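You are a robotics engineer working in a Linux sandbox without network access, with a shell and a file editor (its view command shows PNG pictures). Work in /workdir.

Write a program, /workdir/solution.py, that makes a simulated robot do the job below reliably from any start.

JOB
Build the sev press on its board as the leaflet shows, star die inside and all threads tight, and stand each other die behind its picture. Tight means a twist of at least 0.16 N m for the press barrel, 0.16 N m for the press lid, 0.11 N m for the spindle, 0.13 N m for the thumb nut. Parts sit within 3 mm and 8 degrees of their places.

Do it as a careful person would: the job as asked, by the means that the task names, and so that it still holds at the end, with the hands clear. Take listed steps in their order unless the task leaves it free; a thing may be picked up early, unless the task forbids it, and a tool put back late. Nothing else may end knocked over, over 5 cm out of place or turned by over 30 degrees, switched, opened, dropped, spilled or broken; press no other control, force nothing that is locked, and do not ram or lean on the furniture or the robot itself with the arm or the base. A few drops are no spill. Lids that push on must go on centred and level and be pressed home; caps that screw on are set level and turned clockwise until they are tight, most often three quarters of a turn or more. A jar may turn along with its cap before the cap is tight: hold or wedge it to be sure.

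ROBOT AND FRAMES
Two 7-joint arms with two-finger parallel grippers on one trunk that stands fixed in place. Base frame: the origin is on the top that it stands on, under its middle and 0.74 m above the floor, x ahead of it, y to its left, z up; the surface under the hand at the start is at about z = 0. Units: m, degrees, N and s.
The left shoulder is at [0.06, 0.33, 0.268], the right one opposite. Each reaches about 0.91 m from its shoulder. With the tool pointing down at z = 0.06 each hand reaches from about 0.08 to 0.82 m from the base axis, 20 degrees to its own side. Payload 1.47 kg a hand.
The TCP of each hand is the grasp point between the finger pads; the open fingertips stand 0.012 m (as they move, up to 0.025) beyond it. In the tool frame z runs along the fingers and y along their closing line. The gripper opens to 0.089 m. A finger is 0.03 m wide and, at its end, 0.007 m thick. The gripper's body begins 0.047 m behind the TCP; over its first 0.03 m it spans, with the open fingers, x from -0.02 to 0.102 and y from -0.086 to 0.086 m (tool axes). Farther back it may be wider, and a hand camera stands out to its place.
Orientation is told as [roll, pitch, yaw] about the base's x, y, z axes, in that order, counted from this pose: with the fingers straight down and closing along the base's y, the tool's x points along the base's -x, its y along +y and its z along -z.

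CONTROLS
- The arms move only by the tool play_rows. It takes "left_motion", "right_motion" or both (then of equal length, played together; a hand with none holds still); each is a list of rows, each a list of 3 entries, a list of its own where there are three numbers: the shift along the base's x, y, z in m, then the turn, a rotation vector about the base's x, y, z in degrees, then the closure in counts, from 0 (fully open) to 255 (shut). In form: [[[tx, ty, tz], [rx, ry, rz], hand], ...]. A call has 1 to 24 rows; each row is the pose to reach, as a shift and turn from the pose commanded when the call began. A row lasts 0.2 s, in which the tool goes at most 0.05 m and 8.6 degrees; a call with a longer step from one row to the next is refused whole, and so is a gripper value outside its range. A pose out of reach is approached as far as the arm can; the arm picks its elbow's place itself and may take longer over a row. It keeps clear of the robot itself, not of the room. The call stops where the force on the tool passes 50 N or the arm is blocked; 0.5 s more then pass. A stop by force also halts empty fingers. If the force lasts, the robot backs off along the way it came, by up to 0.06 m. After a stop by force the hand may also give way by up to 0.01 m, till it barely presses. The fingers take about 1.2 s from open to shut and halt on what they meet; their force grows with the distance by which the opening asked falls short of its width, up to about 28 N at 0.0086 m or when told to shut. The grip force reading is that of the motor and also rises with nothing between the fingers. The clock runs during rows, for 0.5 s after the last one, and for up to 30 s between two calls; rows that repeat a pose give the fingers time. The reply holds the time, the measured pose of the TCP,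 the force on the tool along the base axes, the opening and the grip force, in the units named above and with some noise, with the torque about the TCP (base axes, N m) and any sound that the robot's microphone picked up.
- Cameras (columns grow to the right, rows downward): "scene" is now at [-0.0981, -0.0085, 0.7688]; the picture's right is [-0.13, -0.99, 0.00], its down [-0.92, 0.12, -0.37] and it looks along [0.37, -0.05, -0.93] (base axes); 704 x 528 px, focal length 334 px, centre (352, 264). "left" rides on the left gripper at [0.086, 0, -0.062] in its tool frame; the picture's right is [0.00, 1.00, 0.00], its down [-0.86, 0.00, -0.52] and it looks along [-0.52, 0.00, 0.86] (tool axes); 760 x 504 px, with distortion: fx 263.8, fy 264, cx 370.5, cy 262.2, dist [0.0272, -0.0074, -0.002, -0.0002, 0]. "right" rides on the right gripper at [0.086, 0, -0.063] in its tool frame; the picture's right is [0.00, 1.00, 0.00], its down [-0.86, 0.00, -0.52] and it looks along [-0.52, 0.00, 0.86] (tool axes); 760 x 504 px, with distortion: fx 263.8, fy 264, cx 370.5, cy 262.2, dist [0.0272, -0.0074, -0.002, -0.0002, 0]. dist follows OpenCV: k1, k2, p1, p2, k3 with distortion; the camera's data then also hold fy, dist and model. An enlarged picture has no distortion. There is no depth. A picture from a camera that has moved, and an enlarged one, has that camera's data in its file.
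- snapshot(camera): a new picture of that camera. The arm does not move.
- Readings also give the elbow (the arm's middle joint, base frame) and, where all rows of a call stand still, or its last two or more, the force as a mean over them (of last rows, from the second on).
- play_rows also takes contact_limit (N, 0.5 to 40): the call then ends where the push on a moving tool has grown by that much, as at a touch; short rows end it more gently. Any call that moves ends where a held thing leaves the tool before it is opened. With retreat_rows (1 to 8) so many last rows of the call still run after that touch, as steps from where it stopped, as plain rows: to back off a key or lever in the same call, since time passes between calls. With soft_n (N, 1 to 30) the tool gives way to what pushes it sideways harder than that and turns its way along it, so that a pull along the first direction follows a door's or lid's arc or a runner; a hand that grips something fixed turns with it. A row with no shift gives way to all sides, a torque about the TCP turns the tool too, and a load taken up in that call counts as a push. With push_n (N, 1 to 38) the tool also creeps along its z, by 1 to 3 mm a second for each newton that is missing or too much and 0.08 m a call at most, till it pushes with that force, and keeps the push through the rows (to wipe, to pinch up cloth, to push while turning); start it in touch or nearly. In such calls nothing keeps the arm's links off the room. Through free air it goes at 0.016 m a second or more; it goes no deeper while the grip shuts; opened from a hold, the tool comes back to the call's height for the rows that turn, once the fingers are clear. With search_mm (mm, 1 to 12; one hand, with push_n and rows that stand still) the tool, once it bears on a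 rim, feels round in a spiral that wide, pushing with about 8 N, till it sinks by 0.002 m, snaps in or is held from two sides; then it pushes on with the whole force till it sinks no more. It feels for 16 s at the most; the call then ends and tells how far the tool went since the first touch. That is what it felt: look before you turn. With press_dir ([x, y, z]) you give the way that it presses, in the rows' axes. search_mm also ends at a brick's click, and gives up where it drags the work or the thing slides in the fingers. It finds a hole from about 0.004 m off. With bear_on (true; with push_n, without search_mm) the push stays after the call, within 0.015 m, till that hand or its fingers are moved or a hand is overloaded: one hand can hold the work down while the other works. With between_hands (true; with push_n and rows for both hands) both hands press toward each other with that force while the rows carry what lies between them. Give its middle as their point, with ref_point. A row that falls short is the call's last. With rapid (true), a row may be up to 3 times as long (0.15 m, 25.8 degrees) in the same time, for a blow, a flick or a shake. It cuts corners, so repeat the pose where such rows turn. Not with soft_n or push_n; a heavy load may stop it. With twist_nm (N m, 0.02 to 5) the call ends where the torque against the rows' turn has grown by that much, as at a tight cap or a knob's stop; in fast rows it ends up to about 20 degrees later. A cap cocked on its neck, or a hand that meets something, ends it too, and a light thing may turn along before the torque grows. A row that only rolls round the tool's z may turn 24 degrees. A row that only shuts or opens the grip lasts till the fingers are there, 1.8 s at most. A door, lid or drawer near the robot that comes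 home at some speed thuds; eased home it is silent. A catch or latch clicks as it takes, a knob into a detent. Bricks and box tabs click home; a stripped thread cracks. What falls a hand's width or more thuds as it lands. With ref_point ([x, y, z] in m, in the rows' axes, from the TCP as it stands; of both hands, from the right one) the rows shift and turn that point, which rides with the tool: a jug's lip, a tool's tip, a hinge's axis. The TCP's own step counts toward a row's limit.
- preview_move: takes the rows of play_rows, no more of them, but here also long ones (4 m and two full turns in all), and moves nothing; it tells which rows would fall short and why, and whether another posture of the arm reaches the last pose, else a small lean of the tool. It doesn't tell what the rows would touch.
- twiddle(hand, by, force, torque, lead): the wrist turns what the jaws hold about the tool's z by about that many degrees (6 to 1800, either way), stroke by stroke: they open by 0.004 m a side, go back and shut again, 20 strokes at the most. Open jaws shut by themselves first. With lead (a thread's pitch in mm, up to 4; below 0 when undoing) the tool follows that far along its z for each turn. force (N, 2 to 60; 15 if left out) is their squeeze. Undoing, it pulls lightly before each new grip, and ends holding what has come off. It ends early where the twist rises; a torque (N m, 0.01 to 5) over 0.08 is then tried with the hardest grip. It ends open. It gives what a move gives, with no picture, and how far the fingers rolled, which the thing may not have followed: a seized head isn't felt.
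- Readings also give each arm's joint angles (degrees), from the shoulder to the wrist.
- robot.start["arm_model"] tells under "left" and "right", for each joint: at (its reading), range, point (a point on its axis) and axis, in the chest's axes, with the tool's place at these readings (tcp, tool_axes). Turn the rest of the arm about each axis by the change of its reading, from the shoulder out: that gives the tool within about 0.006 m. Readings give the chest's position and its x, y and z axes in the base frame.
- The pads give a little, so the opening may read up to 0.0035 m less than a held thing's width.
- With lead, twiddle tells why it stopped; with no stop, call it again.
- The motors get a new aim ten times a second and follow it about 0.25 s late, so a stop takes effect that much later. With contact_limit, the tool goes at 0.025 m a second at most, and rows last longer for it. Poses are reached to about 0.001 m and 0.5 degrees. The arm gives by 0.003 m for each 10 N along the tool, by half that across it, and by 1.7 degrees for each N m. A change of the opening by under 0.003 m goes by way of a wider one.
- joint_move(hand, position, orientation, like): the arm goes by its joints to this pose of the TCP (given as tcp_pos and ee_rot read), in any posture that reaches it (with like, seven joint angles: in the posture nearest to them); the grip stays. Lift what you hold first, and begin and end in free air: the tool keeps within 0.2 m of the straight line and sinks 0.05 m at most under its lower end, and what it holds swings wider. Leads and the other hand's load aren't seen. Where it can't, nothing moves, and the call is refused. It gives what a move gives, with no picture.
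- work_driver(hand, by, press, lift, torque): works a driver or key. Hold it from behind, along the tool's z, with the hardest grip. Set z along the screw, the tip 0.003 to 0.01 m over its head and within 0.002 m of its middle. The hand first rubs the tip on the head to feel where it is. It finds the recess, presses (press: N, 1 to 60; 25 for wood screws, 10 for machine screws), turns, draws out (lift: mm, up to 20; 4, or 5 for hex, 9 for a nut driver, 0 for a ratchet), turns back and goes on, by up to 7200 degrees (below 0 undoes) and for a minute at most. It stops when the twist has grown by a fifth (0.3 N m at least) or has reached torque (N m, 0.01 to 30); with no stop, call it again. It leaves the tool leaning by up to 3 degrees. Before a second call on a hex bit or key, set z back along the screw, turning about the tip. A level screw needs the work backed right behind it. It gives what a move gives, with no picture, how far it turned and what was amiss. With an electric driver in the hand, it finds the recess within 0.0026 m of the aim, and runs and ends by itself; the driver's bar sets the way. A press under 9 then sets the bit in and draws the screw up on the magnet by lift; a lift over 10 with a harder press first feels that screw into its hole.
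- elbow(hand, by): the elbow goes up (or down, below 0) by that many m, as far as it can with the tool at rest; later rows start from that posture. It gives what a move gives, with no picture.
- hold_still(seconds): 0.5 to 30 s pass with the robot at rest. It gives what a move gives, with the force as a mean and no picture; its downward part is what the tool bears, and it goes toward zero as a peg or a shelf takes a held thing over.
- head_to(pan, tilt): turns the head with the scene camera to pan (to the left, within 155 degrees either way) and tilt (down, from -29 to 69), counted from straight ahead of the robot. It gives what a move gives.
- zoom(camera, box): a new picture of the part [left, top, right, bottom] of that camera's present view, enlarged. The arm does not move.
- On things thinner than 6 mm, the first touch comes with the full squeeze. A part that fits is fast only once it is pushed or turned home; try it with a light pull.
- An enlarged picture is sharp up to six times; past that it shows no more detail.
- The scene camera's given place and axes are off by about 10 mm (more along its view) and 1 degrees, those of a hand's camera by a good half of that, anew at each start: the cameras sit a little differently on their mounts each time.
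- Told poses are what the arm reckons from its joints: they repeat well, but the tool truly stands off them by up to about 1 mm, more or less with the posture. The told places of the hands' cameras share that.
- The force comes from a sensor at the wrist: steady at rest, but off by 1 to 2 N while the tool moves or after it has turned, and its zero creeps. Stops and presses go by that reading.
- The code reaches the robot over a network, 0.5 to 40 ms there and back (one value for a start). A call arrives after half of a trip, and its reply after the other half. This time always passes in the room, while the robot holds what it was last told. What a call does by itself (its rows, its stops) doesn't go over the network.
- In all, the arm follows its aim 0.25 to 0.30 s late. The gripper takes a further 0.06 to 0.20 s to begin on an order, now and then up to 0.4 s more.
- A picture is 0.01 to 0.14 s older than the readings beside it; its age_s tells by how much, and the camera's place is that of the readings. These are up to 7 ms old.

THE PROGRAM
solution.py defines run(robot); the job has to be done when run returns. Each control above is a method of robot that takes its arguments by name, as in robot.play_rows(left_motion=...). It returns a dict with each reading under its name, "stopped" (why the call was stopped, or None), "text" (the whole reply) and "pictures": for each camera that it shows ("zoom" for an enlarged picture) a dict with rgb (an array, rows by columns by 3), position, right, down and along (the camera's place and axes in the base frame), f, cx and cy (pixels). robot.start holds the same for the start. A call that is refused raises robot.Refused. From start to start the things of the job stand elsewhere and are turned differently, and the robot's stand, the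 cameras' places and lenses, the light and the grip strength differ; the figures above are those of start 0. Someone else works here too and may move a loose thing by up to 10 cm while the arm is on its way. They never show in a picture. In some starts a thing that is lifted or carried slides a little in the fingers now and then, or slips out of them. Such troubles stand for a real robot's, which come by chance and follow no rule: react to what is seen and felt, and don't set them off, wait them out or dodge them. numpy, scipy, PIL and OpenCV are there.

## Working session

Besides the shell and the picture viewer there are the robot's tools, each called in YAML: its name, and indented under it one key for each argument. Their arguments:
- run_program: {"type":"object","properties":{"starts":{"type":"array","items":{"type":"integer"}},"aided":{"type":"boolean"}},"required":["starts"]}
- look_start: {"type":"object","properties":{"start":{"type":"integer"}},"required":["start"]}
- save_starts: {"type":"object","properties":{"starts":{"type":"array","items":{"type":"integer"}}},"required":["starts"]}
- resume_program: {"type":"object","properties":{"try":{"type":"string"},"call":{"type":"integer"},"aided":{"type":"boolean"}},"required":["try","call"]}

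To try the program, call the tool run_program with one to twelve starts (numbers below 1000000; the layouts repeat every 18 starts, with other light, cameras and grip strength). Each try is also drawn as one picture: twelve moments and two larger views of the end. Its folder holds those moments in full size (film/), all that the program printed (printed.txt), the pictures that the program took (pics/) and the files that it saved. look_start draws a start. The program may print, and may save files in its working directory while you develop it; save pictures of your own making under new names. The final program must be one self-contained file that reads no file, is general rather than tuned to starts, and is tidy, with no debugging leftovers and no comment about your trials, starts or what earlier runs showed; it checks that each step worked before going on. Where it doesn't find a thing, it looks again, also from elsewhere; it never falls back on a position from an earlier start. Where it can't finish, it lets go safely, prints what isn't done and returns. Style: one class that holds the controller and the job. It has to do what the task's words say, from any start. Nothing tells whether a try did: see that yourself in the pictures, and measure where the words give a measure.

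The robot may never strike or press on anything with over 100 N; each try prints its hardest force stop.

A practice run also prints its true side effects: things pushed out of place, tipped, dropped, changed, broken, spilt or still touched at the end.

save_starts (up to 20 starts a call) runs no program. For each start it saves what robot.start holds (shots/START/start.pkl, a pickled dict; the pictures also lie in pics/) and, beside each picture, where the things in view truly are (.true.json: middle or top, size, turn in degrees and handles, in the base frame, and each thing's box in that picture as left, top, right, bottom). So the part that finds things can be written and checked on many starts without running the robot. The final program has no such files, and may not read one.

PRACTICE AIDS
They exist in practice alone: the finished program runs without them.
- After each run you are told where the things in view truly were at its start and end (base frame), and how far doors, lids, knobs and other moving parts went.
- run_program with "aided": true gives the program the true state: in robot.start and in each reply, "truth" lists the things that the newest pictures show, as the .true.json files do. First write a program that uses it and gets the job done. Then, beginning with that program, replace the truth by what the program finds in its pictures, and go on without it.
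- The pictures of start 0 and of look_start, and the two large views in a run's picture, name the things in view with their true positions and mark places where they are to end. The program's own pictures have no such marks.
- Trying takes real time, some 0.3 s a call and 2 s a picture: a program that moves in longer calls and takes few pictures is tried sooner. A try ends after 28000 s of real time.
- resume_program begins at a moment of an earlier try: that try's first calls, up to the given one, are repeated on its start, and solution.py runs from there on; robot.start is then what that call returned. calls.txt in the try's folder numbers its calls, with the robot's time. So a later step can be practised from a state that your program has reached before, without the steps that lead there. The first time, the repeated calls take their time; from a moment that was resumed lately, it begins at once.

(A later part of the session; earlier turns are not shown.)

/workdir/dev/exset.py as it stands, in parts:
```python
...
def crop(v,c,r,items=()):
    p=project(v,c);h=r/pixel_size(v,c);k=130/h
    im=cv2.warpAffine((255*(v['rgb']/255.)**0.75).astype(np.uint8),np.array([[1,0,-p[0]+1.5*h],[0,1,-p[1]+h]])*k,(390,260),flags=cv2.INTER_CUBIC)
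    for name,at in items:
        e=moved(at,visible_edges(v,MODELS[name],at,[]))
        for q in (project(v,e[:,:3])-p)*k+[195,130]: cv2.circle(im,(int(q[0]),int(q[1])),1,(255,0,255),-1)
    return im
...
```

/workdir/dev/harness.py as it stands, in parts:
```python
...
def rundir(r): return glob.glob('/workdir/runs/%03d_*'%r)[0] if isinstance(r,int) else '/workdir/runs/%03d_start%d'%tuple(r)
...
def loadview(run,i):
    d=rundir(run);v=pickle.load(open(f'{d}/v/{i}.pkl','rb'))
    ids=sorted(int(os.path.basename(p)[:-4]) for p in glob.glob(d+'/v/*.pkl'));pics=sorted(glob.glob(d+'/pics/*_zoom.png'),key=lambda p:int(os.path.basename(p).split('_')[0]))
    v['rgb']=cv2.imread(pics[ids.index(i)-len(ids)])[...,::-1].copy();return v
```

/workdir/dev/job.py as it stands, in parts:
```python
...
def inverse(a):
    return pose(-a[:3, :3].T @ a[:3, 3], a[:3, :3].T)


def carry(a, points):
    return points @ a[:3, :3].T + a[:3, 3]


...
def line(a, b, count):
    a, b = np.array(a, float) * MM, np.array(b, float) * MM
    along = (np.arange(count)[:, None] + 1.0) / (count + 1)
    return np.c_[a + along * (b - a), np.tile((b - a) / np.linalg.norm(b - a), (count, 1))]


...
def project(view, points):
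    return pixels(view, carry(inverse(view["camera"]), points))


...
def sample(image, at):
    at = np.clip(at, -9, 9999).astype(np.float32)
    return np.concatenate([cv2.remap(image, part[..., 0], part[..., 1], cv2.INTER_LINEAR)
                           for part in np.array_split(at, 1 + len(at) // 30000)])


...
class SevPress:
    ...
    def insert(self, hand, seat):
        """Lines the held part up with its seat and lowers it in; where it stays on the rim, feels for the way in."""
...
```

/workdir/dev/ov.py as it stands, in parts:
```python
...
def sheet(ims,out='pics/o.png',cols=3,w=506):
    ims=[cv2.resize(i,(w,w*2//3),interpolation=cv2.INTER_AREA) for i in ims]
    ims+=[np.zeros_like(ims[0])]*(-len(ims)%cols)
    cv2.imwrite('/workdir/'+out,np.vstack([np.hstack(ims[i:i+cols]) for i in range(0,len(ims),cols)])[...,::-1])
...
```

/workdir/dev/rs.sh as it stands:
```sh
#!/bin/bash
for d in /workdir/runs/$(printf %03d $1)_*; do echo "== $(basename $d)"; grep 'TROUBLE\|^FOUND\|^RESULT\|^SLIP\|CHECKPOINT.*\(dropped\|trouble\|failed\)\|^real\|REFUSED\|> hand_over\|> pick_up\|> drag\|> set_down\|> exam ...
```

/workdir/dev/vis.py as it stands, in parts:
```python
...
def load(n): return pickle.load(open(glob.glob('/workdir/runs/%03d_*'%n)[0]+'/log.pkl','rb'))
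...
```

```bash
cd /workdir; dev/rs.sh 33 | cut -c1-900
```

```text
== 033_start54
SLIP ribbon die lift z113;slipped;145;ex;FOUND [-0.3 -0.9 -0.5] tilt 0 true 90 z20 ;pick;hand_over right;slipped;172;ex;FOUND [-0.1 -1.9 -0.5] tilt 0 true 90 z2 ;pick;hand_over left;TROUBLE three hole die ('the right arm fell short');258;set_down right;2 ex;FOUND [-0.3 -0.7 -0.5] tilt 0 true 90 z2 ;pick;hand_over right
 SLIP star die seat z114;slipped;438;ex;FOUND [ 0.1 -0.9 1.4] tilt 17 true 25 z29 ;pick;drag star die;ex;FOUND [-0.1 -0.5 0.3] tilt 24 true 24 z28 ;pick;drag star die;ex;FOUND [-0.6 -0.8 -0.7] tilt 20 true 24 z28 ;pick;drag star die;ex;FOUND [-0.3 -0.3 -0.2] tilt 23 true 24 z28 ;pick;drag star die;ex;FOUND [-0.3 -0.5 0.2] tilt 24 true 24 z28 ;pick;drag star die;ex;FOUND [-0.4 -1.2 -0.3] tilt 22 true 24 z28 ;pick;drag star die;ex;FOUND [-0.5 -0.9 -0.5] tilt 21 true 24 z28 ;pick;drag star die;TROUBLE star die RuntimeError("can't stand the star die up");565;RuntimeError: can't stand the star die up;567 failed;PRINT Stopped: can't stand the star die up.;PRINT Not fitted: star die, barrel, piston, press lid, spindle, cross handle, thumb nut.;real 1064;
== 033_start55
#37 joint_move REFUSED it found no way there; nothing moved
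 SLIP three hole die lift z115;slipped;144;ex;FOUND [ 1.4 -0.5 -0.5] tilt 0 true 90 z20 ;pick;hand_over left
 SLIP spindle seat z250;slipped;415;22 ex;TROUBLE spindle RuntimeError("can't find the spindle");982;RuntimeError: can't find the spindle;984 failed;PRINT Stopped: can't find the spindle.;PRINT Not fitted: spindle, cross handle, thumb nut.;real 2387;
== 033_start56
SLIP fine die seat z129;slipped;75;ex;FOUND [ 0. -0.9 -0.4] tilt 90 true 1 z50 ;pick;slipped;152;2 ex;FOUND [-0.2 -0.7 -0.7] tilt 90 true 0 z50 ;pick;TROUBLE star die ('the right arm fell short');271;slipped;300;2 ex;FOUND [-0.6 -0.2 0.4] tilt 23 true 157 z11 ;pick;set_down right;ex;FOUND [-0.5 -0.8 -0.5] tilt 0 true 180 z2 ;pick;slipped;374;2 ex;FOUND [-0.7 -0.6 -0.5] tilt 0 true 180 z2 ;pick
 SLIP barrel carry z170;slipped;452;2 ex;FOUND [-1.1 0.5 -0.8] tilt 89 true 90 z26 ;pick;set_down left;ex;FOUND [-0.3 -0.7 -1.7] tilt 0 true 180 z48 ;TROUBLE barrel ("the press barrel didn't take its thread");544;set_down left;3 ex;FOUND [-0.7 -0.4 -1.7] tilt 0 true 180 z48 ;TROUBLE barrel ("the press barrel didn't take its thread");626;set_down left;3 ex;FOUND [-0.8 -0.2 -1.7] tilt 0 true 180 z48 ;TROUBLE barrel ("the press barrel didn't take its thread");707;set_down left;3 ex;FOUND [-0.5 -0.4 -1.7] tilt 0 true 180 z48 ;TROUBLE barrel ("the press barrel didn't take its thread");790;set_down left;3 ex;FOUND [-0.6 -1. -1.7] tilt 0 true 180 z48 ;TROUBLE barrel ("the press barrel didn't take its thread");874;set_down left;3 ex;FOUND [107.6 245.6 -58.7] tilt 0 true 180 z105 ;TROUBLE barrel ("the press barrel didn't take its thread");957;set_down left;3 ex;FOUND [-1.1 -0.5 -1.7] tilt 0 true 
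== 033_start57
SLIP coarse die seat z129;slipped;107;ex;FOUND [-0.7 1.9 -0.7] tilt 32 true 105 z15 ;pick;hand_over right
 SLIP die ring seat z109;slipped;243;ex;FOUND [-0.7 1.3 -0.3] tilt 11 true 11 z32 ;pick;set_down left;ex;FOUND [0. 0.8 0. ] tilt 0 true 0 z10 ;slipped;333;2 ex;FOUND [ 0.1 1.5 -0.5] tilt 0 true 180 z2 ;pick
 SLIP lid lift z83;slipped;484;ex;FOUND [ 0. 1.3 -0.1] tilt 180 true 180 z14 ;pick;hand_over left
 SLIP cross handle lift z91;slipped;634;ex;FOUND [ 0. 1.4 -0.6] tilt 0 true 0 z8 ;DONE;real 1980;
== 033_start58
SLIP ribbon die lift z114;slipped;117;ex;FOUND [-0.6 0.6 -0.5] tilt 0 true 90 z20 ;pick;TROUBLE ribbon die ('the fingers missed the ribbon die');147;ex;FOUND [-0.9 0.4 -0.5] tilt 0 true 90 z20 ;pick;hand_over right;slipped;176;2 ex;FOUND [-0.1 0.2 -0.5] tilt 0 true 90 z2 ;pick;hand_over right
 SLIP barrel carry z170;slipped;353;ex;FOUND [ 0.3 -0.4 -0.6] tilt 89 true 90 z26 ;pick;set_down right;ex;#403 joint_move REFUSED it found no way there; nothing moved;2 ex;FOUND [-0.7 -0.2 -1.7] tilt 0 true 180 z48 ;TROUBLE barrel ("the press barrel didn't take its thread");472;set_down right;#484 joint_move REFUSED it found no way there; nothing moved;3 ex;FOUND [-0.9 0.3 -1.7] tilt 0 true 180 z48 ;TROUBLE barrel ("the press barrel didn't take its thread");566;set_down right;3 ex;FOUND [ 170.2 -527.5 -58.7] tilt 0 true 180 z105 ;TROUBLE barrel ("the press barrel didn't take its thread");659;set_down right;3 ex;FOUND [-1.9 -0.2 -1.7] tilt 0 true 180 z48 ;TROUBLE barrel ("the press barrel didn't take its thread");763;set_down right;2 ex;FOUND [ 161.6 -532.3 -57.5] tilt 14 true 179 z105 ;pick;set_down right;3 ex;FOUND [-0.4 0.4 -1.7] tilt 0 true 180 z48 ;TROUBLE barrel ("the press barrel d
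== 033_start59
SLIP three hole die lift z114;slipped;143;ex;FOUND [-0.8 1.4 -0.5] tilt 0 true 90 z20 ;pick;TROUBLE three hole die ('the fingers missed the three hole die');166;ex;FOUND [-0.2 1.1 -0.5] tilt 0 true 90 z20 ;pick;TROUBLE three hole die ('the fingers missed the three hole die');189;ex;FOUND [-0.9 1.3 -0.5] tilt 0 true 90 z20 ;pick;hand_over right
 SLIP lid seat z166;slipped;408;ex;FOUND [-0.2 0.5 0.9] tilt 0 true 0 z125 ;TROUBLE lid RuntimeError("can't measure the board");473;RuntimeError: can't measure the board;475 failed;PRINT Stopped: can't measure the board.;set_down right;PRINT Not fitted: lid, spindle, cross handle, thumb nut.;real 978;
== 033_start60
slipped;63;7 ex;FOUND [-116.7 676. -13. ] tilt 32 true 24 z29 ;pick;TROUBLE fine die ('the fingers missed the fine die');247;7 ex;FOUND [-129.6 664.8 -19.2] tilt 13 true 24 z29 ;pick;TROUBLE fine die ('the fingers missed the fine die');396;8 ex;FOUND [-124.4 675.5 -9.5] tilt 0 true 24 z29 ;pick;TROUBLE fine die ('the fingers missed the fine die');558;7 ex;FOUND [-129.5 664.6 -19.6] tilt 13 true 24 z29 ;pick;TROUBLE fine die ('the fingers missed the fine die');710;8 ex;FOUND [-123.4 675.4 -9.5] tilt 0 true 24 z29 ;pick;TROUBLE fine die ('the fingers missed the fine die');872;7 ex;FOUND [-125.5 664.1 -19.4] tilt 13 true 24 z29 ;pick;TROUBLE fine die ('the fingers missed the fine die');1025;7 ex;FOUND [-116.7 667.7 -15.5] tilt 0 true 24 z29 ;pick;TROUBLE fine die ('the fingers missed the fine die');1186;7 ex;FOUND [-121.9 660.8 -19.4] tilt 12 true 24 z29 ;pick;TROUBLE fine die ('the fingers
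 SLIP star die seat z114;slipped;1950;ex;FOUND [0.1 0.8 1.1] tilt 18 true 28 z29 ;pick;drag star die;ex;FOUND [-0.9 0.9 1.2] tilt 17 true 28 z29 ;pick;drag star die;ex;FOUND [-0.3 0.4 0.3] tilt 28 true 28 z29 ;pick;drag star die;ex;FOUND [ 0.6 0.1 -2.1] tilt 20 true 28 z29 ;pick;drag star die;ex;FOUND [-0.1 0.6 0.6] tilt 21 true 28 z29 ;pick;drag star die;ex;FOUND [ 0.5 0.4 -0.6] tilt 24 true 28 z29 ;pick;drag star die;ex;FOUND [ 1.7 -0.3 -2.6] tilt 31 true 28 z29 ;pick;drag star die;TROUBLE star die RuntimeError("can't stand the star die up");2076;RuntimeError: can't stand the star die up;2078 failed;PRINT Stopped: can't stand the star die up.;PRINT Not fitted: fine die, star die, barrel, piston, press lid, spindle, cross handle, thumb nut.;real 4611;
== 033_start61
SLIP coarse die carry z130;slipped;95;ex;FOUND [ 0. -0. -0.5] tilt 0 true 90 z26 ;pick;TROUBLE coarse die ('the fingers missed the coarse die');121;ex;FOUND [ 0.4 -0.6 -0.5] tilt 0 true 90 z26 ;pick;TROUBLE coarse die ('the fingers missed the coarse die');144;ex;FOUND [-0. -1. -0.5] tilt 0 true 90 z26 ;pick;TROUBLE coarse die ('the fingers missed the coarse die');167;ex;FOUND [-0. -0.3 -0.5] tilt 0 true 90 z26 ;pick;TROUBLE coarse die ('the fingers missed the coarse die');194;ex;FOUND [ 0.3 -0.4 -0.5] tilt 0 true 90 z26 ;pick;TROUBLE coarse die ('the fingers missed the coarse die');220;ex;FOUND [ 0.7 -0.9 -0.5] tilt 0 true 90 z26 ;pick;TROUBLE coarse die ('the fingers missed the coarse die');243;ex;FOUND [ 0.6 -0.6 -0.5] tilt 0 true 90 z26 ;pick;TROUBLE coarse die ('the fingers missed the coarse die');272;ex;FOUND [ 0.2 -1.1 -0.5] tilt 0 true 90 z26 ;pick;TROUBLE coarse die ('the fingers
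 SLIP barrel carry z170;slipped;506;2 ex;FOUND [ 0.5 -0.2 1. ] tilt 88 true 90 z26 ;pick;set_down left;3 ex;FOUND [ 0.2 -1.3 -1.7] tilt 0 true 180 z48 ;TROUBLE barrel ("the press barrel didn't take its thread");618;set_down left;3 ex;FOUND [-0.3 -1.1 -1.7] tilt 0 true 180 z48 ;TROUBLE barrel ("the press barrel didn't take its thread");699;set_down left;ex;FOUND [ 0.8 -0.9 -1.7] tilt 0 true 180 z48 ;TROUBLE barrel ("the press barrel didn't take its thread");753;set_down left;3 ex;FOUND [ 0.5 -0.6 -1.7] tilt 0 true 180 z48 ;TROUBLE barrel ("the press barrel didn't take its thread");835;set_down left;ex;FOUND [-0.3 -0.4 -1.7] tilt 0 true 180 z48 ;TROUBLE barrel ("the press barrel didn't take its thread");889;set_down left;ex;FOUND [111.4 201.9 -58.7] tilt 0 true 180 z105 ;TROUBLE barrel ("the press barrel didn't take its thread");943;set_down left;ex;FOUND [ 0.6 -0.3 -1.7] tilt 0 true 180 z
== 033_start62
SLIP ribbon die seat z128;slipped;129;ex;FOUND [-0.2 -1.2 -0.5] tilt 0 true 90 z26 ;pick;hand_over left
 SLIP barrel lift z144;slipped;306;ex;FOUND [-2.1 0.8 -1.7] tilt 88 true 90 z26 ;pick;set_down right;ex;FOUND [ 0.6 -0.7 -1.7] tilt 0 true 180 z48 ;TROUBLE barrel ("the press barrel didn't take its thread");390;set_down right;#402 joint_move REFUSED it found no way there; nothing moved;#403 joint_move REFUSED it found no way there; nothing moved;#404 joint_move REFUSED it found no way there; nothing moved;#405 joint_move REFUSED it found no way there; nothing moved;#406 joint_move REFUSED it found no way there; nothing moved;#407 joint_move REFUSED it found no way there; nothing moved;#414 joint_move REFUSED it found no way there; nothing moved;#415 joint_move REFUSED it found no way there; nothing moved;#416 joint_move REFUSED it found no way there; nothing moved;#417 joint_move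 REFUSED it found no way there; nothing moved;#418 joint_move REFUSED it found no way there; nothing moved;3 e
== 033_start63
SLIP three hole die lift z114;slipped;146;ex;FOUND [-1.3 0.7 -0.7] tilt 90 true 1 z44 ;pick
 SLIP barrel carry z170;slipped;260;ex;FOUND [-0.5 1.9 -0.3] tilt 89 true 90 z50 ;pick;set_down left;ex;FOUND [-0.4 1.7 -1.7] tilt 0 true 180 z48 ;TROUBLE barrel ("the press barrel didn't take its thread");341;set_down right;3 ex;FOUND [ 142.6 -454.3 -58.7] tilt 0 true 180 z105 ;TROUBLE barrel ("the press barrel didn't take its thread");429;set_down right;3 ex;FOUND [ 1. 3.6 -1.7] tilt 0 true 180 z48 ;TROUBLE barrel ("the press barrel didn't take its thread");515;set_down right;3 ex;FOUND [ 140.9 -454.4 -58.7] tilt 0 true 180 z105 ;TROUBLE barrel ("the press barrel didn't take its thread");602;set_down right;3 ex;FOUND [-0.1 1.7 -1.7] tilt 0 true 180 z48 ;TROUBLE barrel ("the press barrel didn't take its thread");703;set_down right;3 ex;FOUND [ 140.1 -374.8 -58.7] tilt 0 true 180 z105 ;TROUBLE barrel ("the press barrel didn't take its thread");791;set_down right;3 ex;FOUND [-0.1 1.9 -1.7
== 033_start64
SLIP fine die lift z113;slipped;80;ex;FOUND [ 0.6 0.5 -0.5] tilt 0 true 90 z20 ;pick;TROUBLE fine die ('the fingers missed the fine die');105;ex;FOUND [ 0.4 0.9 -0.5] tilt 0 true 90 z20 ;pick;hand_over right
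 SLIP piston lift z146;slipped;345;ex;FOUND [ 0.8 0.5 -1. ] tilt 0 true 0 z37 
 SLIP cross handle lift z91;slipped;495;ex;FOUND [0. 0.3 1. ] tilt 90 true 90 z11 ;pick;hand_over right
 SLIP thumb nut carry z280;slipped;569;ex;FOUND [ 0.6 2.5 -0.5] tilt 23 true 88 z12 ;pick;TROUBLE thumb nut ('the fingers missed the thumb nut');596;ex;FOUND [ 1.6 0.7 -0.2] tilt 88 true 88 z12 ;pick;set_down left;ex;FOUND [ 0.5 0.4 -0.2] tilt 0 true 0 z10 ;DONE;real 1791;
== 033_start65
SLIP coarse die lift z114;slipped;96;ex;FOUND [ 1.3 0.5 -0.5] tilt 0 true 90 z20 ;pick;slipped;133;ex;FOUND [ 1.4 0.4 -0.5] tilt 0 true 90 z20 ;pick;TROUBLE coarse die ('the fingers missed the coarse die');161;ex;FOUND [ 1.2 1. -0.5] tilt 0 true 90 z20 ;pick;TROUBLE coarse die ('the fingers missed the coarse die');188;ex;FOUND [ 1.2 0.8 -0.3] tilt 27 true 117 z13 ;pick;hand_over right
 SLIP die ring seat z109;slipped;332;ex;FOUND [0.9 0.3 0. ] tilt 0 true 0 z34 
 SLIP star die lift z105;slipped;393;ex;FOUND [-1.4 -1.9 -0.5] tilt 0 true 0 z26 parts holder
 SLIP lid seat z165;slipped;520;ex;FOUND [ 1.3 1.8 -0.1] tilt 180 true 180 z14 ;pick;set_down left;ex;FOUND [ 0.7 0.5 -0.1] tilt 180 true 180 z14 ;pick;hand_over right;DONE;real 1950;
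```

```bash
cd /workdir; awk '/SLIP press barrel/{f=1} f' runs/033_start62/out.txt | grep -v "detect\|= measure" | awk '/> insert/{g=1} g' | head -50 | cut -c1-260; echo; grep -n "twidd" runs/033_start57/out.txt | head -4 | cut -c1-330
```

```text
 > insert right (-0.0 0.0 6.0 y-30.0 t0.0,0.0)
  #373 t593.7 play_ r6 {'contact_limit': 5} p[352.5, -92.4, 130.8] r[0.3, 0.0, -81.8] F[0.14, -0.05, -1.84] Tz0.0 w52.1/27.5 q[-78, 20, 117, 144, -25, 48, -40]
  #376 t595.6 play_ r5 {'contact_limit': 5} p[352.4, -93.0, 123.0] r[0.8, -0.2, -81.8] F[0.04, -0.05, -1.93] Tz0.0 w52.1/27.3 q[-77, 19, 116, 145, -25, 46, -40]
  #377 t598.1 play_ r10 {'contact_limit': 4} p[352.6, -92.8, 109.5] r[0.3, 0.0, -81.8] F[-0.07, 0.14, -2.11] Tz0.0 w52.1/27.6 q[-74, 17, 113, 145, -23, 43, -42]
  > is_in right (-0.0 0.0 6.0 y-30.0 t0.0,0.0)
  < is_in True
    height 4.0
 > screw right press barrel
  #378 t662.3 twidd r {'by': 1080, 'force': 20, 'torque': 0.08, 'lead': 2} p[352.1, -93.2, 107.6] r[-0.1, 0.0, 97.2] F[0.38, 0.15, 0.02] Tz-0.01 w66.5/0.2 q[-75, 16, 113, 145, -22, 43, 138] fingers rolled: 1080.0 strokes: 7
  #379 t663.8 play_ r2  p[352.1, -93.2, 107.6] r[-0.1, 0.0, 97.2] F[0.26, 0.29, -0.09] Tz-0.01 w63.5/0.0 q[-75, 16, 113, 145, -22, 43, 138]
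  #382 t665.5 play_ r4 {'contact_limit': 6} p[351.8, -92.3, 105.2] r[-0.1, 0.0, 97.2] F[-0.04, 0.06, 0.09] Tz-0.01 w63.5/0.2 q[-74, 15, 113, 146, -21, 42, 138]
  #383 t704.2 twidd r {'by': 436.0, 'force': 20, 'torque': 0.08, 'lead': 2} p[352.4, -92.4, 104.4] r[0.4, -0.2, -159.1] F[-0.29, 0.3, -0.01] Tz0.0 w65.4/0.1 q[-60, 30, 100, 143, -40, 51, 49] fingers rolled: 436.0 strokes: 4
  #384 t705.7 play_ r2  p[352.4, -92.4, 104.3] r[0.4, -0.2, -159.1] F[-0.39, 0.28, -0.08] Tz0.0 w64.2/0.1 q[-60, 30, 100, 143, -40, 51, 49]
  #387 t707.4 play_ r4 {'contact_limit': 6} p[352.3, -92.7, 106.2] r[0.0, 0.0, -159.1] F[0.02, 0.01, -0.05] Tz0.0 w64.2/0.0 q[-61, 31, 101, 144, -41, 51, 49]
 < screw False
 > unscrew right press barrel
  #388 t717.1 twidd r {'by': -1080, 'force': 20, 'lead': -2} p[353.2, -92.3, 111.8] r[0.1, 0.1, 60.9] F[-0.3, 0.0, -1.2] Tz0.0 w51.7/27.3 q[-51, 69, 101, 139, -68, 81, -153] fingers rolled: -220.0 strokes: 2 stopped: it has come off its thread and is still hel
  #389 t718.1 play_ r2  p[353.2, -92.3, 111.8] r[0.1, 0.1, 60.9] F[-0.33, 0.03, -1.19] Tz-0.01 w51.7/28.1 q[-51, 69, 101, 139, -68, 81, -153]
  #390 t720.3 play_ r8 {'contact_limit': 6} p[353.2, -92.7, 141.7] r[0.0, 0.1, 60.9] F[0.33, 0.07, -2.43] Tz0.01 w51.7/27.7 q[-52, 68, 106, 138, -64, 84, -154]
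TROUBLE press barrel LookupError("the press barrel didn't take its thread")

CHECKPOINT 390 trouble real 889
    TRUTH press barrel (352.2 -93.8 57.3 y151.0 t-0.3,0.3) {'centre': [0.353, -0.092, 0.105], 'yaw': 111.0, 'tilt': 180, 'foot_top_z': [0.057, 0.153]}
> let_go
  #393 t722.5 play_ r8 {'contact_limit': 6} p[353.4, -92.5, 172.2] r[0.0, 0.1, 60.9] F[-0.52, -0.16, -1.72] Tz-0.01 w51.7/27.7 q[-52, 67, 110, 135, -60, 87, -155]
 > set_down right
  #394 preview right hand would fall short: row 3, 4, 5, 6, 7 (row 3: joint 2, 7 at its end (1 is at the shoulder); short by 0.047 m and 175.0 de
  #395 preview right hand would fall short: row 4, 5, 6, 7 (row 4: joint 7 at its end (1 is at the shoulder); short by 0.037 m and 141.0 degrees;
  #396 preview right hand would fall short: row 3, 4, 5, 6, 7 (row 3: joint 2, 7 at its end (1 is at the shoulder); short by 0.053 m and 178.0 de
  #397 preview right hand would fall short: row 4, 5, 6, 7 (row 4: joint 7 at its end (1 is at the shoulder); short by 0.042 m and 147.0 degrees;
  #398 preview right hand would fall short: row 3, 4, 5, 6, 7 (row 3: joint 7 at its end (1 is at the shoulder); short by 0.045 m and 176.0 degre
  #399 preview right hand would fall short: row 3, 4, 5, 6, 7 (row 3: joint 2, 7 at its end (1 is at the shoulder); short by 0.042 m and 152.0 de
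  #401 t725.1 play_ r5  p[353.5, -92.1, 350.3] r[0.0, 0.2, 60.9] F[-0.2, -0.1, -1.9] Tz-0.01 w51.7/27.6 q[-48, 57, 127, 112, -44, 105, -159]
  #402 joint_move REFUSED it found no way there; nothing moved
  #403 joint_move REFUSED it found no way there; nothing moved
  #404 joint_move REFUSED it found no way there; nothing moved
  #405 joint_move REFUSED it found no way there; nothing moved
  #406 joint_move REFUSED it found no way there; nothing moved
  #407 joint_move REFUSED it found no way there; nothing moved
  #408 preview right hand would fall short: row 3, 4, 5, 6, 7, 8 (row 3: joint 7 at its end (1 is at the shoulder); short by 0.044 m and 146.0 de
  #409 preview right hand would fall short: row 3, 4, 5, 6, 7, 8 (row 3: the arm would meet the robot's body; short by 0.056 m and 173.0 degrees;
  #410 preview right hand would fall short: row 3, 4, 5, 6, 7, 8 (row 3: the arm would meet the robot's body; short by 0.044 m and 168.0 degrees;
  #411 preview right hand would fall short: row 4, 5, 6, 7, 8 (row 4: joint 7 at its end (1 is at the shoulder); short by 0.036 m and 140.0 degre
  #412 preview right hand would fall short: row 3, 4, 5, 6, 7, 8 (row 3: joint 7 at its end (1 is at the shoulder); short by 0.049 m and 173.0 de
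  #413 preview right hand would fall short: row 3, 4, 5, 6, 7, 8 (row 3: the arm would meet the robot's body; short by 0.049 m and 149.0 degrees;
  #414 joint_move REFUSED it found no way there; nothing moved
  #415 joint_move REFUSED it found no way there; nothing moved
  #416 joint_move REFUSED it found no way there; nothing moved
  #417 joint_move REFUSED it found no way there; nothing moved
  #418 joint_move REFUSED it found no way there; nothing moved

650:  #416 t770.7 twidd r {'by': 1080, 'force': 20, 'torque': 0.08, 'lead': 2} p[352.9, -61.5, 108.7] r[-0.3, -0.8, -175.8] F[1.38, 1.0, 0.12] Tz-0.01 w65.5/0.0 q[21, -3, 22, 141, 3, 42, 36] fingers rolled: 1028.0 strokes: 8 stopped: the twist at the wrist rose to the torque asked for
847:  #557 t1053.1 twidd r {'by': 1080, 'force': 20, 'torque': 0.08, 'lead': 2} p[353.5, -61.5, 135.3] r[0.0, -1.0, -168.3] F[1.49, 0.68, -0.25] Tz-0.02 w74.0/0.0 q[-8, -8, 49, 139, 9, 48, 24] fingers rolled: 1040.0 strokes: 8 stopped: the twist at the wrist rose to the torque asked for
910:  #593 t1159.8 twidd r {'by': 1080, 'force': 20, 'torque': 0.08, 'lead': 4} p[355.2, -61.8, 194.0] r[1.4, -0.6, 146.6] F[1.25, 1.31, -0.03] Tz-0.03 w32.8/0.1 q[0, -13, 41, 133, 10, 59, 67] fingers rolled: 1080.0 strokes: 7
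915:  #598 t1197.3 twidd r {'by': 787.0, 'force': 20, 'torque': 0.08, 'lead': 4} p[352.4, -61.0, 187.9] r[0.4, 0.4, 158.2] F[0.41, 0.2, -0.1] Tz0.0 w32.8/0.1 q[2, -14, 39, 135, 10, 56, 56] fingers rolled: 325.0 strokes: 5 stopped: the twist at the wrist rose to the torque asked for
```

```bash
cd /workdir; python3 - <<'E'
import sys;sys.path.insert(0,'/workdir/dev')
from exset import *
ims=[]
for run in ((33,62),(33,56),(33,58)):
    d=rundir(run);L=open(d+'/out.txt').read().split('\n')
    i=[k for k,l in enumerate(L) if l.startswith('FOUND press barrel')][0]
    n=int([l for l in L[i:] if l.startswith('CHECKPOINT')][0].split()[1])
    ids=sorted(int(os.path.basename(p)[:-4]) for p in glob.glob(d+'/v/*.pkl'));ids=[k for k in ids if k<=n][-3:]
    for k in ids:
        v=loadview(run,k);ims.append(crop(v,np.array(v['truth']['press barrel']['centre']),0.05))
sheet(ims,cols=3,w=500)
E
```

```text
(no output)
```

View /workdir/pics/o.png

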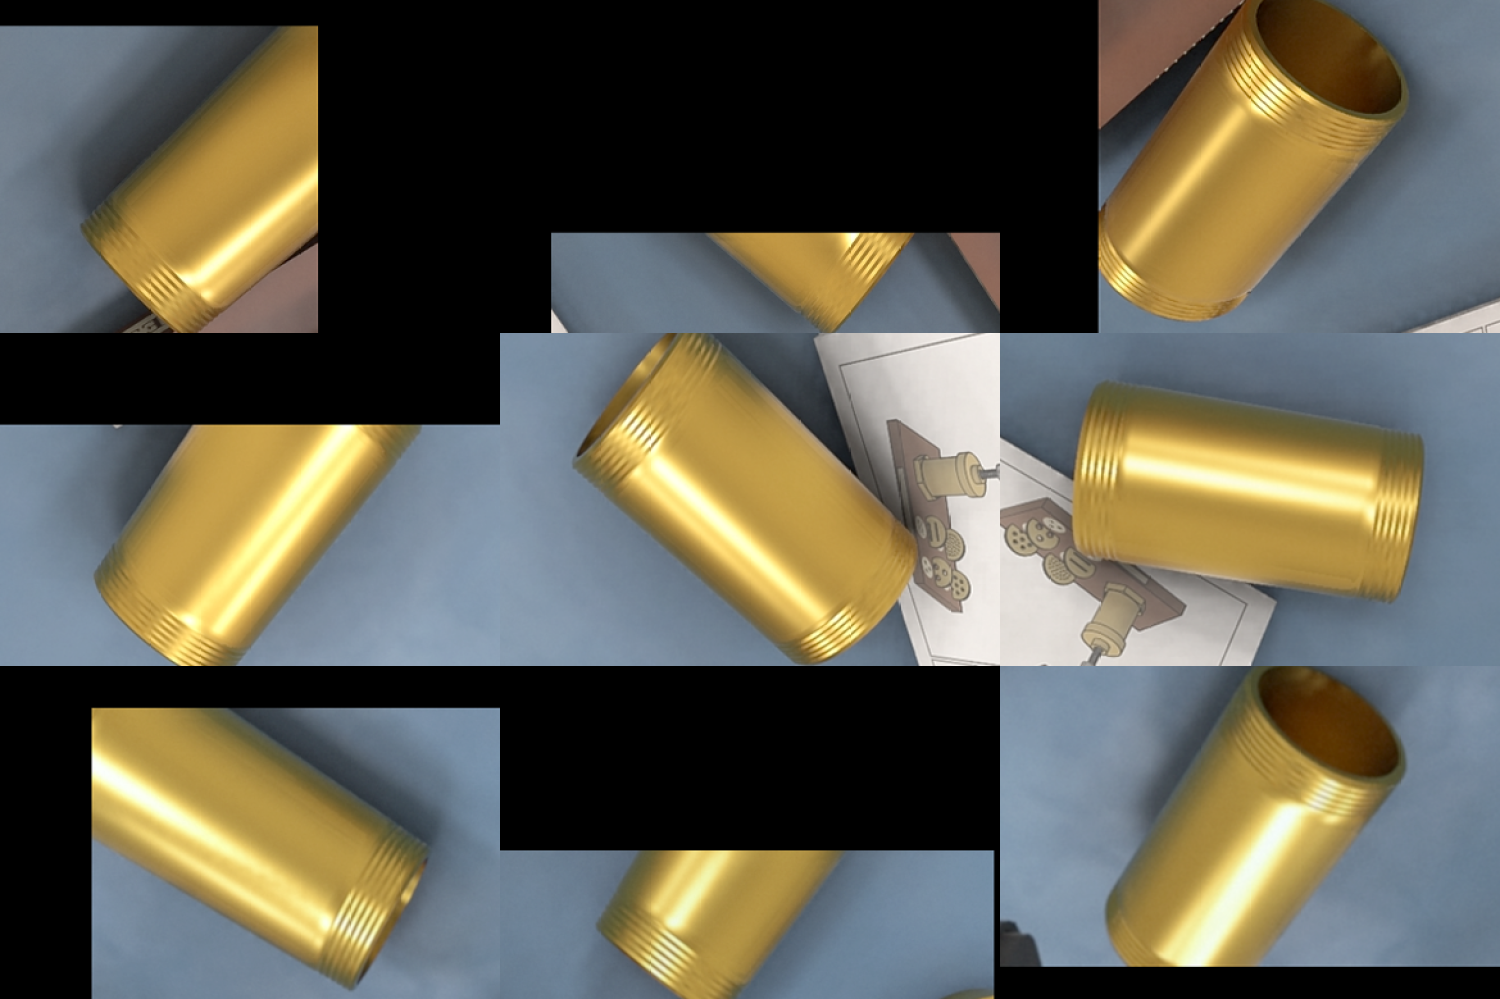

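```bash
cd /workdir; cat > /tmp/b1.py <<'E'
import sys;sys.path.insert(0,'/workdir/dev')
from exset import *
def unwrap(v,at,R=26):
    x,y,_=carry(inverse(at),v['camera'][:3,3]);a0=np.arctan2(y,x)
    A,Z=np.meshgrid(a0+np.radians(np.linspace(-55,55,120)),np.arange(-5,100,0.1),indexing='ij')
    P=carry(at,np.stack([R*np.cos(A),R*np.sin(A),Z],-1)*MM)
    return sample(v['rgb'],project(v,P))
rows=[]
for run in ((33,62),(33,56),(33,58),(33,61),(33,63)):
    d=rundir(run);L=open(d+'/out.txt').read().split('\n')
    i=[k for k,l in enumerate(L) if l.startswith('FOUND press barrel')][0]
    n=int([l for l in L[i:] if l.startswith('CHECKPOINT')][0].split()[1])
    at=pickle.load(open(d+'/cp_%d.pkl'%n,'rb'))['things']['press barrel']
    ids=sorted(int(os.path.basename(p)[:-4]) for p in glob.glob(d+'/v/*.pkl'));ids=[k for k in ids if k<=n][-3:]+[k for k in ids if k>n][:1]
    print(run,ps(at),ids,loadview(run,ids[0])['truth']['press barrel']['yaw'])
    for k in ids[-2:]:
        v=loadview(run,k);rows.append(unwrap(v,at)[::]);rows.append(np.zeros((4,1050,3),np.uint8))
im=np.vstack(rows)
for z in range(0,100,5): cv2.line(im,(50+z*10,0),(50+z*10,12),(255,255,255),1)
cv2.imwrite('pics/o.png',im[...,::-1])
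E
python3 /tmp/b1.py
```

```text
(33, 62) (464.0 -111.7 22.5 y158.9 t-19.9,70.0) [314, 317, 323, 330] 20.0
(33, 56) (556.1 148.0 24.5 y25.7 t-20.0,69.9) [470, 473, 478, 482] -160.0
(33, 58) (223.4 340.1 24.2 y11.8 t26.2,-63.8) [364, 367, 371, 376] -153.0
(33, 61) (218.2 158.5 25.6 y-92.9 t78.0,-11.8) [524, 527, 531, 535] -102.0
(33, 63) (406.0 121.3 49.3 y133.3 t-54.6,-35.4) [268, 271, 275, 280] -54.0
```

View /workdir/pics/o.png

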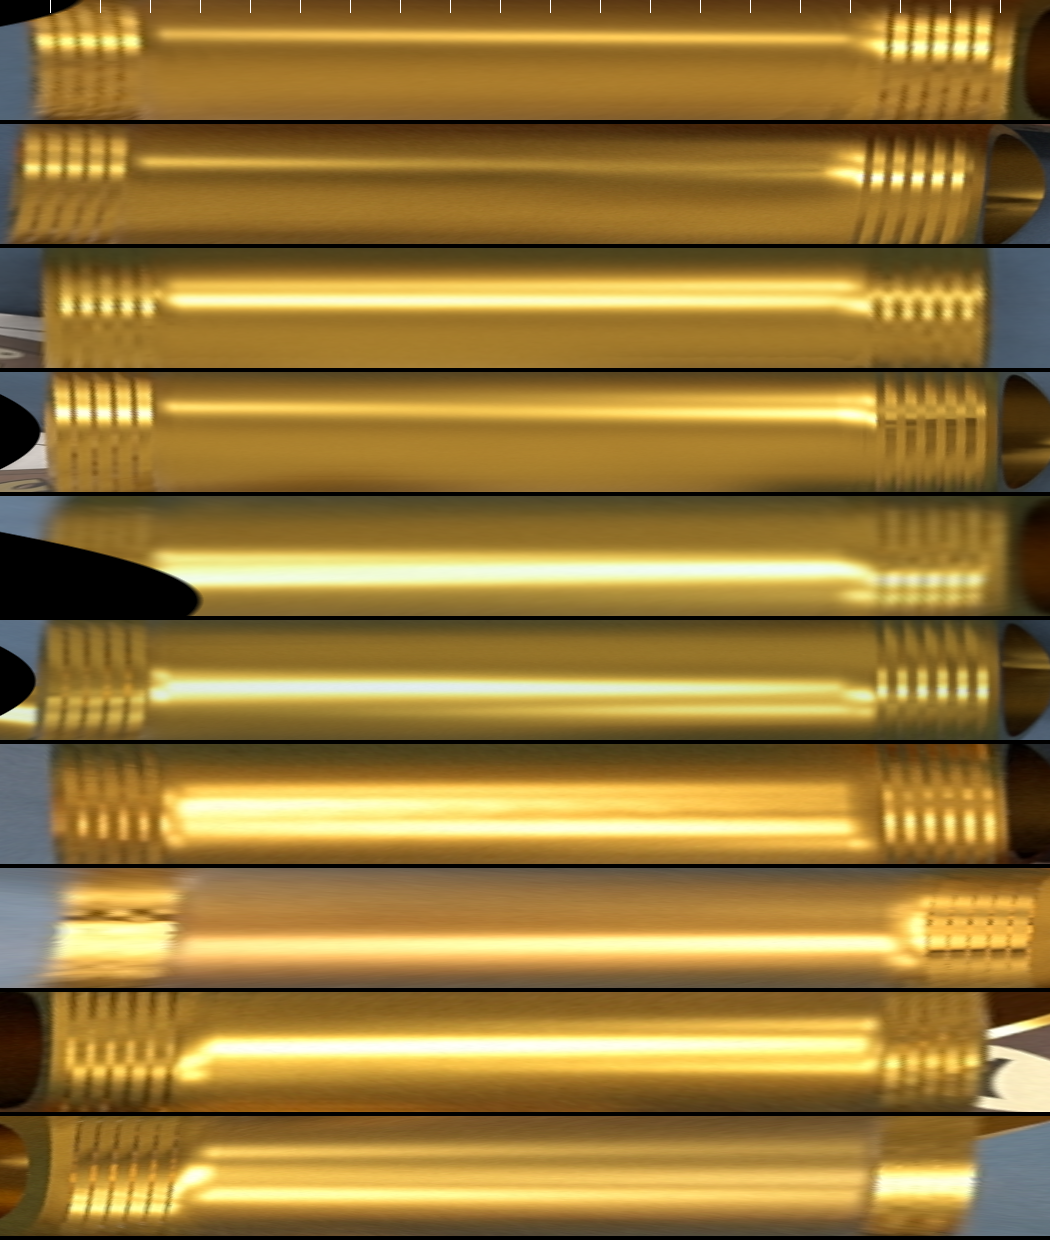

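```bash
cd /workdir; for r in 61 59 65 64 58 54 62; do echo == $r; grep -A3 "> close_in" runs/033_start$r/out.txt | grep -B1 -A2 "close_in.* 50.8" | grep "#\|close_in" | cut -c1-170 | sed 's/ q\[.*//; s/play_//' | head -12; done
```

```text
== 61
   > close_in right coarse die (0.0 0.0 21.7 y-90.0 t0.0,0.0) 50.8
  #120 t203.4  r19 {'contact_limit': 6} p[300.5, -124.6, 47.8] r[0.0, 0.0, -150.1] F[-0.06, 0.03, -0.08] Tz0.0 w68.9/0.0
  #121 t206.0  r2  p[302.2, -123.7, 51.1] r[0.0, 0.2, -150.3] F[-0.09, -0.63, 6.52] Tz0.0 w0.0/21.7
   > close_in right coarse die (0.0 0.0 21.7 y-90.0 t0.0,0.0) 50.8
  #143 t246.0  r19 {'contact_limit': 6} p[301.1, -124.9, 47.6] r[0.1, 0.1, -120.0] F[0.06, 0.18, -0.24] Tz0.0 w68.9/0.1
  #144 t248.4  r2  p[302.7, -123.1, 51.0] r[0.0, -0.1, -119.9] F[-1.16, 0.44, 6.93] Tz0.0 w0.0/22.5
   > close_in right coarse die (0.0 0.0 21.7 y-90.0 t0.0,0.0) 50.8
  #166 t285.0  r19 {'contact_limit': 6} p[299.4, -122.9, 47.9] r[0.0, 0.0, 179.9] F[-0.01, 0.17, 0.0] Tz0.0 w68.0/0.1
  #167 t288.0  r2  p[301.1, -121.5, 51.3] r[-0.2, 0.2, -179.8] F[-0.06, -0.77, 6.63] Tz0.0 w0.0/21.9
   > close_in left coarse die (0.0 0.0 21.7 y-90.0 t0.0,0.0) 50.8
  #193 t332.5  l19 {'contact_limit': 6} p[298.2, -125.3, 47.7] r[-0.2, -0.1, 120.0] F[-0.08, 0.1, -0.05] Tz0.01 w68.9/0.0
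  #194 t334.9  l2  p[299.6, -125.9, 51.4] r[0.0, 0.1, 120.0] F[0.3, 0.58, 5.57] Tz0.01 w0.0/21.9
== 59
   > close_in right three hole die (0.0 0.0 21.7 y-90.0 t0.0,0.0) 50.8
  #165 t258.7  r19 {'contact_limit': 6} p[298.1, -445.7, 41.3] r[-0.1, 0.0, 149.8] F[0.12, 0.04, -0.04] Tz0.0 w68.4/0.1
  #166 t260.0  r2  p[301.1, -446.2, 46.1] r[0.1, 0.4, 150.1] F[0.14, 0.5, 4.61] Tz-0.02 w12.0/4.6
   > close_in right three hole die (0.0 0.0 21.7 y-90.0 t0.0,0.0) 50.8
  #188 t297.9  r19 {'contact_limit': 6} p[296.8, -449.7, 41.4] r[-0.1, 0.0, 179.9] F[0.19, -0.06, 0.19] Tz0.0 w68.4/0.1
  #189 t300.3  r2  p[298.0, -450.5, 45.0] r[0.0, 0.5, 179.9] F[0.21, 0.96, 6.84] Tz-0.02 w0.0/15.8
   > close_in right three hole die (0.0 0.0 21.7 y-90.0 t0.0,0.0) 50.8
  #211 t336.6  r19 {'contact_limit': 6} p[298.2, -454.2, 41.0] r[0.0, -0.3, 149.8] F[0.28, 0.01, -0.13] Tz0.0 w68.4/0.0
  #212 t338.7  r2  p[298.3, -454.2, 41.1] r[0.0, -0.2, 149.9] F[0.19, -0.01, 0.1] Tz0.0 w50.7/21.2
    > close_in right star die (0.0 0.0 19.7 y-60.0 t0.1,0.2) 50.8
  #289 t452.5  r5 {'contact_limit': 6} p[434.3, -568.9, 44.8] r[0.0, 0.0, 28.9] F[0.08, 0.03, 0.16] Tz0.0 w63.7/0.1
  #290 t454.0  r2  p[434.4, -568.9, 45.0] r[-0.1, 0.0, 28.9] F[0.09, 0.04, 0.23] Tz0.0 w50.4/21.3
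== 65
   > close_in left coarse die (0.0 0.0 21.7 y-90.0 t0.0,0.0) 50.8
  #131 t198.5  l20 {'contact_limit': 6} p[194.3, -164.7, 41.0] r[-0.1, 0.2, 120.2] F[-0.17, -0.1, -0.27] Tz-0.01 w68.5/0.1
  #132 t200.6  l2  p[194.2, -164.9, 41.4] r[-0.1, 0.2, 119.9] F[-0.34, -0.2, 0.04] Tz-0.01 w50.8/24.5
   > close_in left coarse die (0.0 0.0 21.7 y-90.0 t0.0,0.0) 50.8
  #160 t238.6  l19 {'contact_limit': 6} p[205.3, -158.6, 41.3] r[0.1, -0.1, 149.7] F[0.14, -0.58, 0.18] Tz0.0 w68.5/0.1
  #161 t240.9  l2  p[206.5, -159.8, 44.7] r[0.2, 0.3, 150.1] F[0.56, 0.87, 6.18] Tz0.0 w0.0/19.8
   > close_in left coarse die (0.0 0.0 21.7 y-90.0 t0.0,0.0) 50.8
  #187 t274.8  l19 {'contact_limit': 6} p[198.6, -169.1, 41.6] r[0.2, 0.0, 149.9] F[-0.36, 0.08, 0.01] Tz0.0 w68.5/0.0
  #188 t276.4  l2  p[199.8, -170.2, 45.4] r[0.0, 0.4, 150.0] F[-0.14, 0.47, 2.3] Tz-0.01 w1.5/1.9
   > close_in right coarse die (9.0 0.0 11.5 y-90.0 t-27.0,-0.0) 50.8
  #223 t321.3  r19 {'contact_limit': 6} p[173.5, -186.7, 25.2] r[0.0, 0.0, -176.7] F[0.2, 0.06, 0.05] Tz0.0 w68.5/0.0
  #224 t322.8  r2  p[173.5, -186.7, 25.3] r[0.1, 0.0, -176.7] F[0.04, 0.06, 0.45] Tz0.0 w50.5/25.4
== 64
   > close_in right fine die (0.0 0.0 21.7 y-90.0 t0.0,0.0) 50.8
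  #104 t180.3  r19 {'contact_limit': 6} p[344.4, -278.1, 42.0] r[-0.1, 0.0, 179.8] F[0.14, -0.06, -0.1] Tz0.0 w68.4/0.0
  #105 t186.1  r2  p[346.5, -277.9, 45.1] r[-0.1, 0.0, 179.9] F[0.0, -0.49, 6.57] Tz-0.01 w0.0/7.9
   > close_in right fine die (0.0 0.0 21.7 y-90.0 t0.0,0.0) 50.8
  #126 t222.7  r19 {'contact_limit': 6} p[343.6, -280.0, 41.2] r[0.1, 0.0, 150.1] F[-0.11, -0.04, -0.05] Tz-0.01 w68.4/0.1
  #127 t224.5  r2  p[343.6, -280.0, 41.6] r[0.1, 0.0, 150.1] F[-0.35, -0.01, 0.49] Tz-0.01 w50.8/27.2
    > close_in right star die (0.0 0.0 19.7 y-120.0 t-0.1,-0.0) 50.8
  #266 t422.6  r4 {'contact_limit': 6} p[247.0, -427.7, 45.8] r[0.0, 0.0, -15.3] F[-0.03, 0.21, -0.3] Tz0.0 w63.5/0.0
  #267 t424.5  r2  p[247.1, -427.7, 45.9] r[-0.4, -0.1, -15.3] F[-0.24, 0.59, -0.08] Tz0.0 w50.8/27.1
== 58
   > close_in right ribbon die (0.0 0.0 21.7 y-90.0 t0.0,0.0) 50.8
  #146 t227.0  r19 {'contact_limit': 6} p[458.8, -122.7, 41.7] r[-0.1, -0.1, -150.3] F[-0.06, -0.19, -0.52] Tz0.01 w68.8/0.0
  #147 t229.6  r2  p[460.7, -122.5, 45.0] r[-0.1, 0.2, -150.1] F[-0.04, -0.39, 5.16] Tz0.0 w0.0/22.7
   > close_in right ribbon die (0.0 0.0 21.7 y-90.0 t0.0,0.0) 50.8
  #171 t268.1  r19 {'contact_limit': 6} p[457.2, -118.2, 41.7] r[0.3, -0.1, -120.2] F[0.09, 0.06, -0.16] Tz0.0 w67.9/0.1
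  #172 t269.7  r2  p[457.6, -118.2, 42.0] r[-0.2, -0.1, -120.1] F[-0.16, 0.17, -0.04] Tz0.0 w50.8/27.8
   > close_in right ribbon die (0.0 0.0 20.7 y-90.0 t0.0,0.0) 50.8
  #218 t337.2  r20 {'contact_limit': 6} p[425.0, -62.0, 22.6] r[0.0, 0.0, -119.9] F[0.08, 0.13, -0.36] Tz0.01 w68.4/0.1
  #219 t339.3  r2  p[425.1, -62.3, 23.0] r[0.0, 0.0, -119.8] F[-0.12, 0.09, 0.12] Tz0.0 w50.8/27.3
    > close_in right star die (0.0 0.0 19.7 y-120.0 t0.2,-0.0) 50.8
  #314 t489.9  r5 {'contact_limit': 6} p[293.8, -277.1, 44.4] r[-0.3, 0.2, -34.7] F[-0.06, -0.13, -0.08] Tz0.0 w63.1/0.0
  #315 t492.0  r2  p[293.8, -277.1, 44.6] r[-0.3, 0.2, -34.7] F[-0.16, -0.17, 0.11] Tz0.01 w50.8/27.5
== 54
   > close_in right ribbon die (0.0 0.0 20.7 y-90.0 t0.0,0.0) 50.8
  #166 t259.3  r19 {'contact_limit': 6} p[369.3, -315.2, 40.3] r[0.0, 0.1, -120.0] F[-0.03, -0.11, 0.1] Tz0.0 w68.5/0.0
  #167 t260.8  r2  p[369.4, -315.1, 41.1] r[0.0, 0.1, -120.0] F[-0.23, 0.0, 0.57] Tz0.01 w50.8/27.6
   > close_in left ribbon die (0.0 0.0 20.7 y-90.0 t0.0,0.0) 50.8
  #204 t321.1  l20 {'contact_limit': 6} p[391.9, -4.4, 22.0] r[0.0, 0.0, 29.8] F[-0.21, 0.0, -0.34] Tz0.01 w68.0/0.1
  #205 t323.1  l2  p[392.0, -3.7, 22.4] r[0.1, 0.0, 29.8] F[-0.16, 0.0, -0.09] Tz0.0 w50.8/26.8
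   > close_in right three hole die (0.0 0.0 20.7 y-90.0 t0.0,0.0) 50.8
  #337 t488.9  r19 {'contact_limit': 6} p[372.9, -173.3, 22.7] r[0.0, 0.1, -120.2] F[0.09, 0.04, 0.11] Tz0.01 w68.8/0.1
  #338 t491.0  r2  p[372.9, -173.2, 23.1] r[0.0, 0.1, -120.2] F[-0.09, 0.02, 0.42] Tz0.01 w50.8/27.2
    > close_in right star die (0.0 0.0 19.7 y-120.0 t0.0,-0.0) 50.8
  #419 t607.2  r4 {'contact_limit': 6} p[262.0, -461.6, 45.5] r[0.0, 0.2, -20.5] F[0.05, 0.01, 0.0] Tz0.0 w63.5/0.0
  #420 t608.7  r2  p[262.0, -461.6, 45.7] r[0.0, 0.2, -20.5] F[-0.05, 0.07, 0.23] Tz-0.01 w50.8/27.5
== 62
   > close_in left ribbon die (0.0 0.0 20.7 y-90.0 t0.0,0.0) 50.8
  #153 t277.1  l19 {'contact_limit': 6} p[377.3, 9.1, 46.9] r[-0.1, 0.1, 120.0] F[0.25, -0.04, 0.13] Tz-0.01 w68.4/0.0
  #154 t278.7  l2  p[377.3, 8.9, 47.2] r[-0.1, 0.1, 120.0] F[-0.19, 0.15, 1.22] Tz-0.01 w50.9/27.1
    > close_in right star die (0.0 0.0 19.7 y-120.0 t-0.0,-0.1) 50.8
  #263 t431.6  r4 {'contact_limit': 6} p[294.4, -378.2, 44.7] r[0.1, -0.1, -44.7] F[0.38, -0.1, -0.08] Tz0.0 w63.1/0.1
  #264 t433.5  r2  p[294.5, -378.2, 44.9] r[0.1, -0.1, -44.7] F[0.29, -0.1, 0.1] Tz0.0 w50.9/27.4
```

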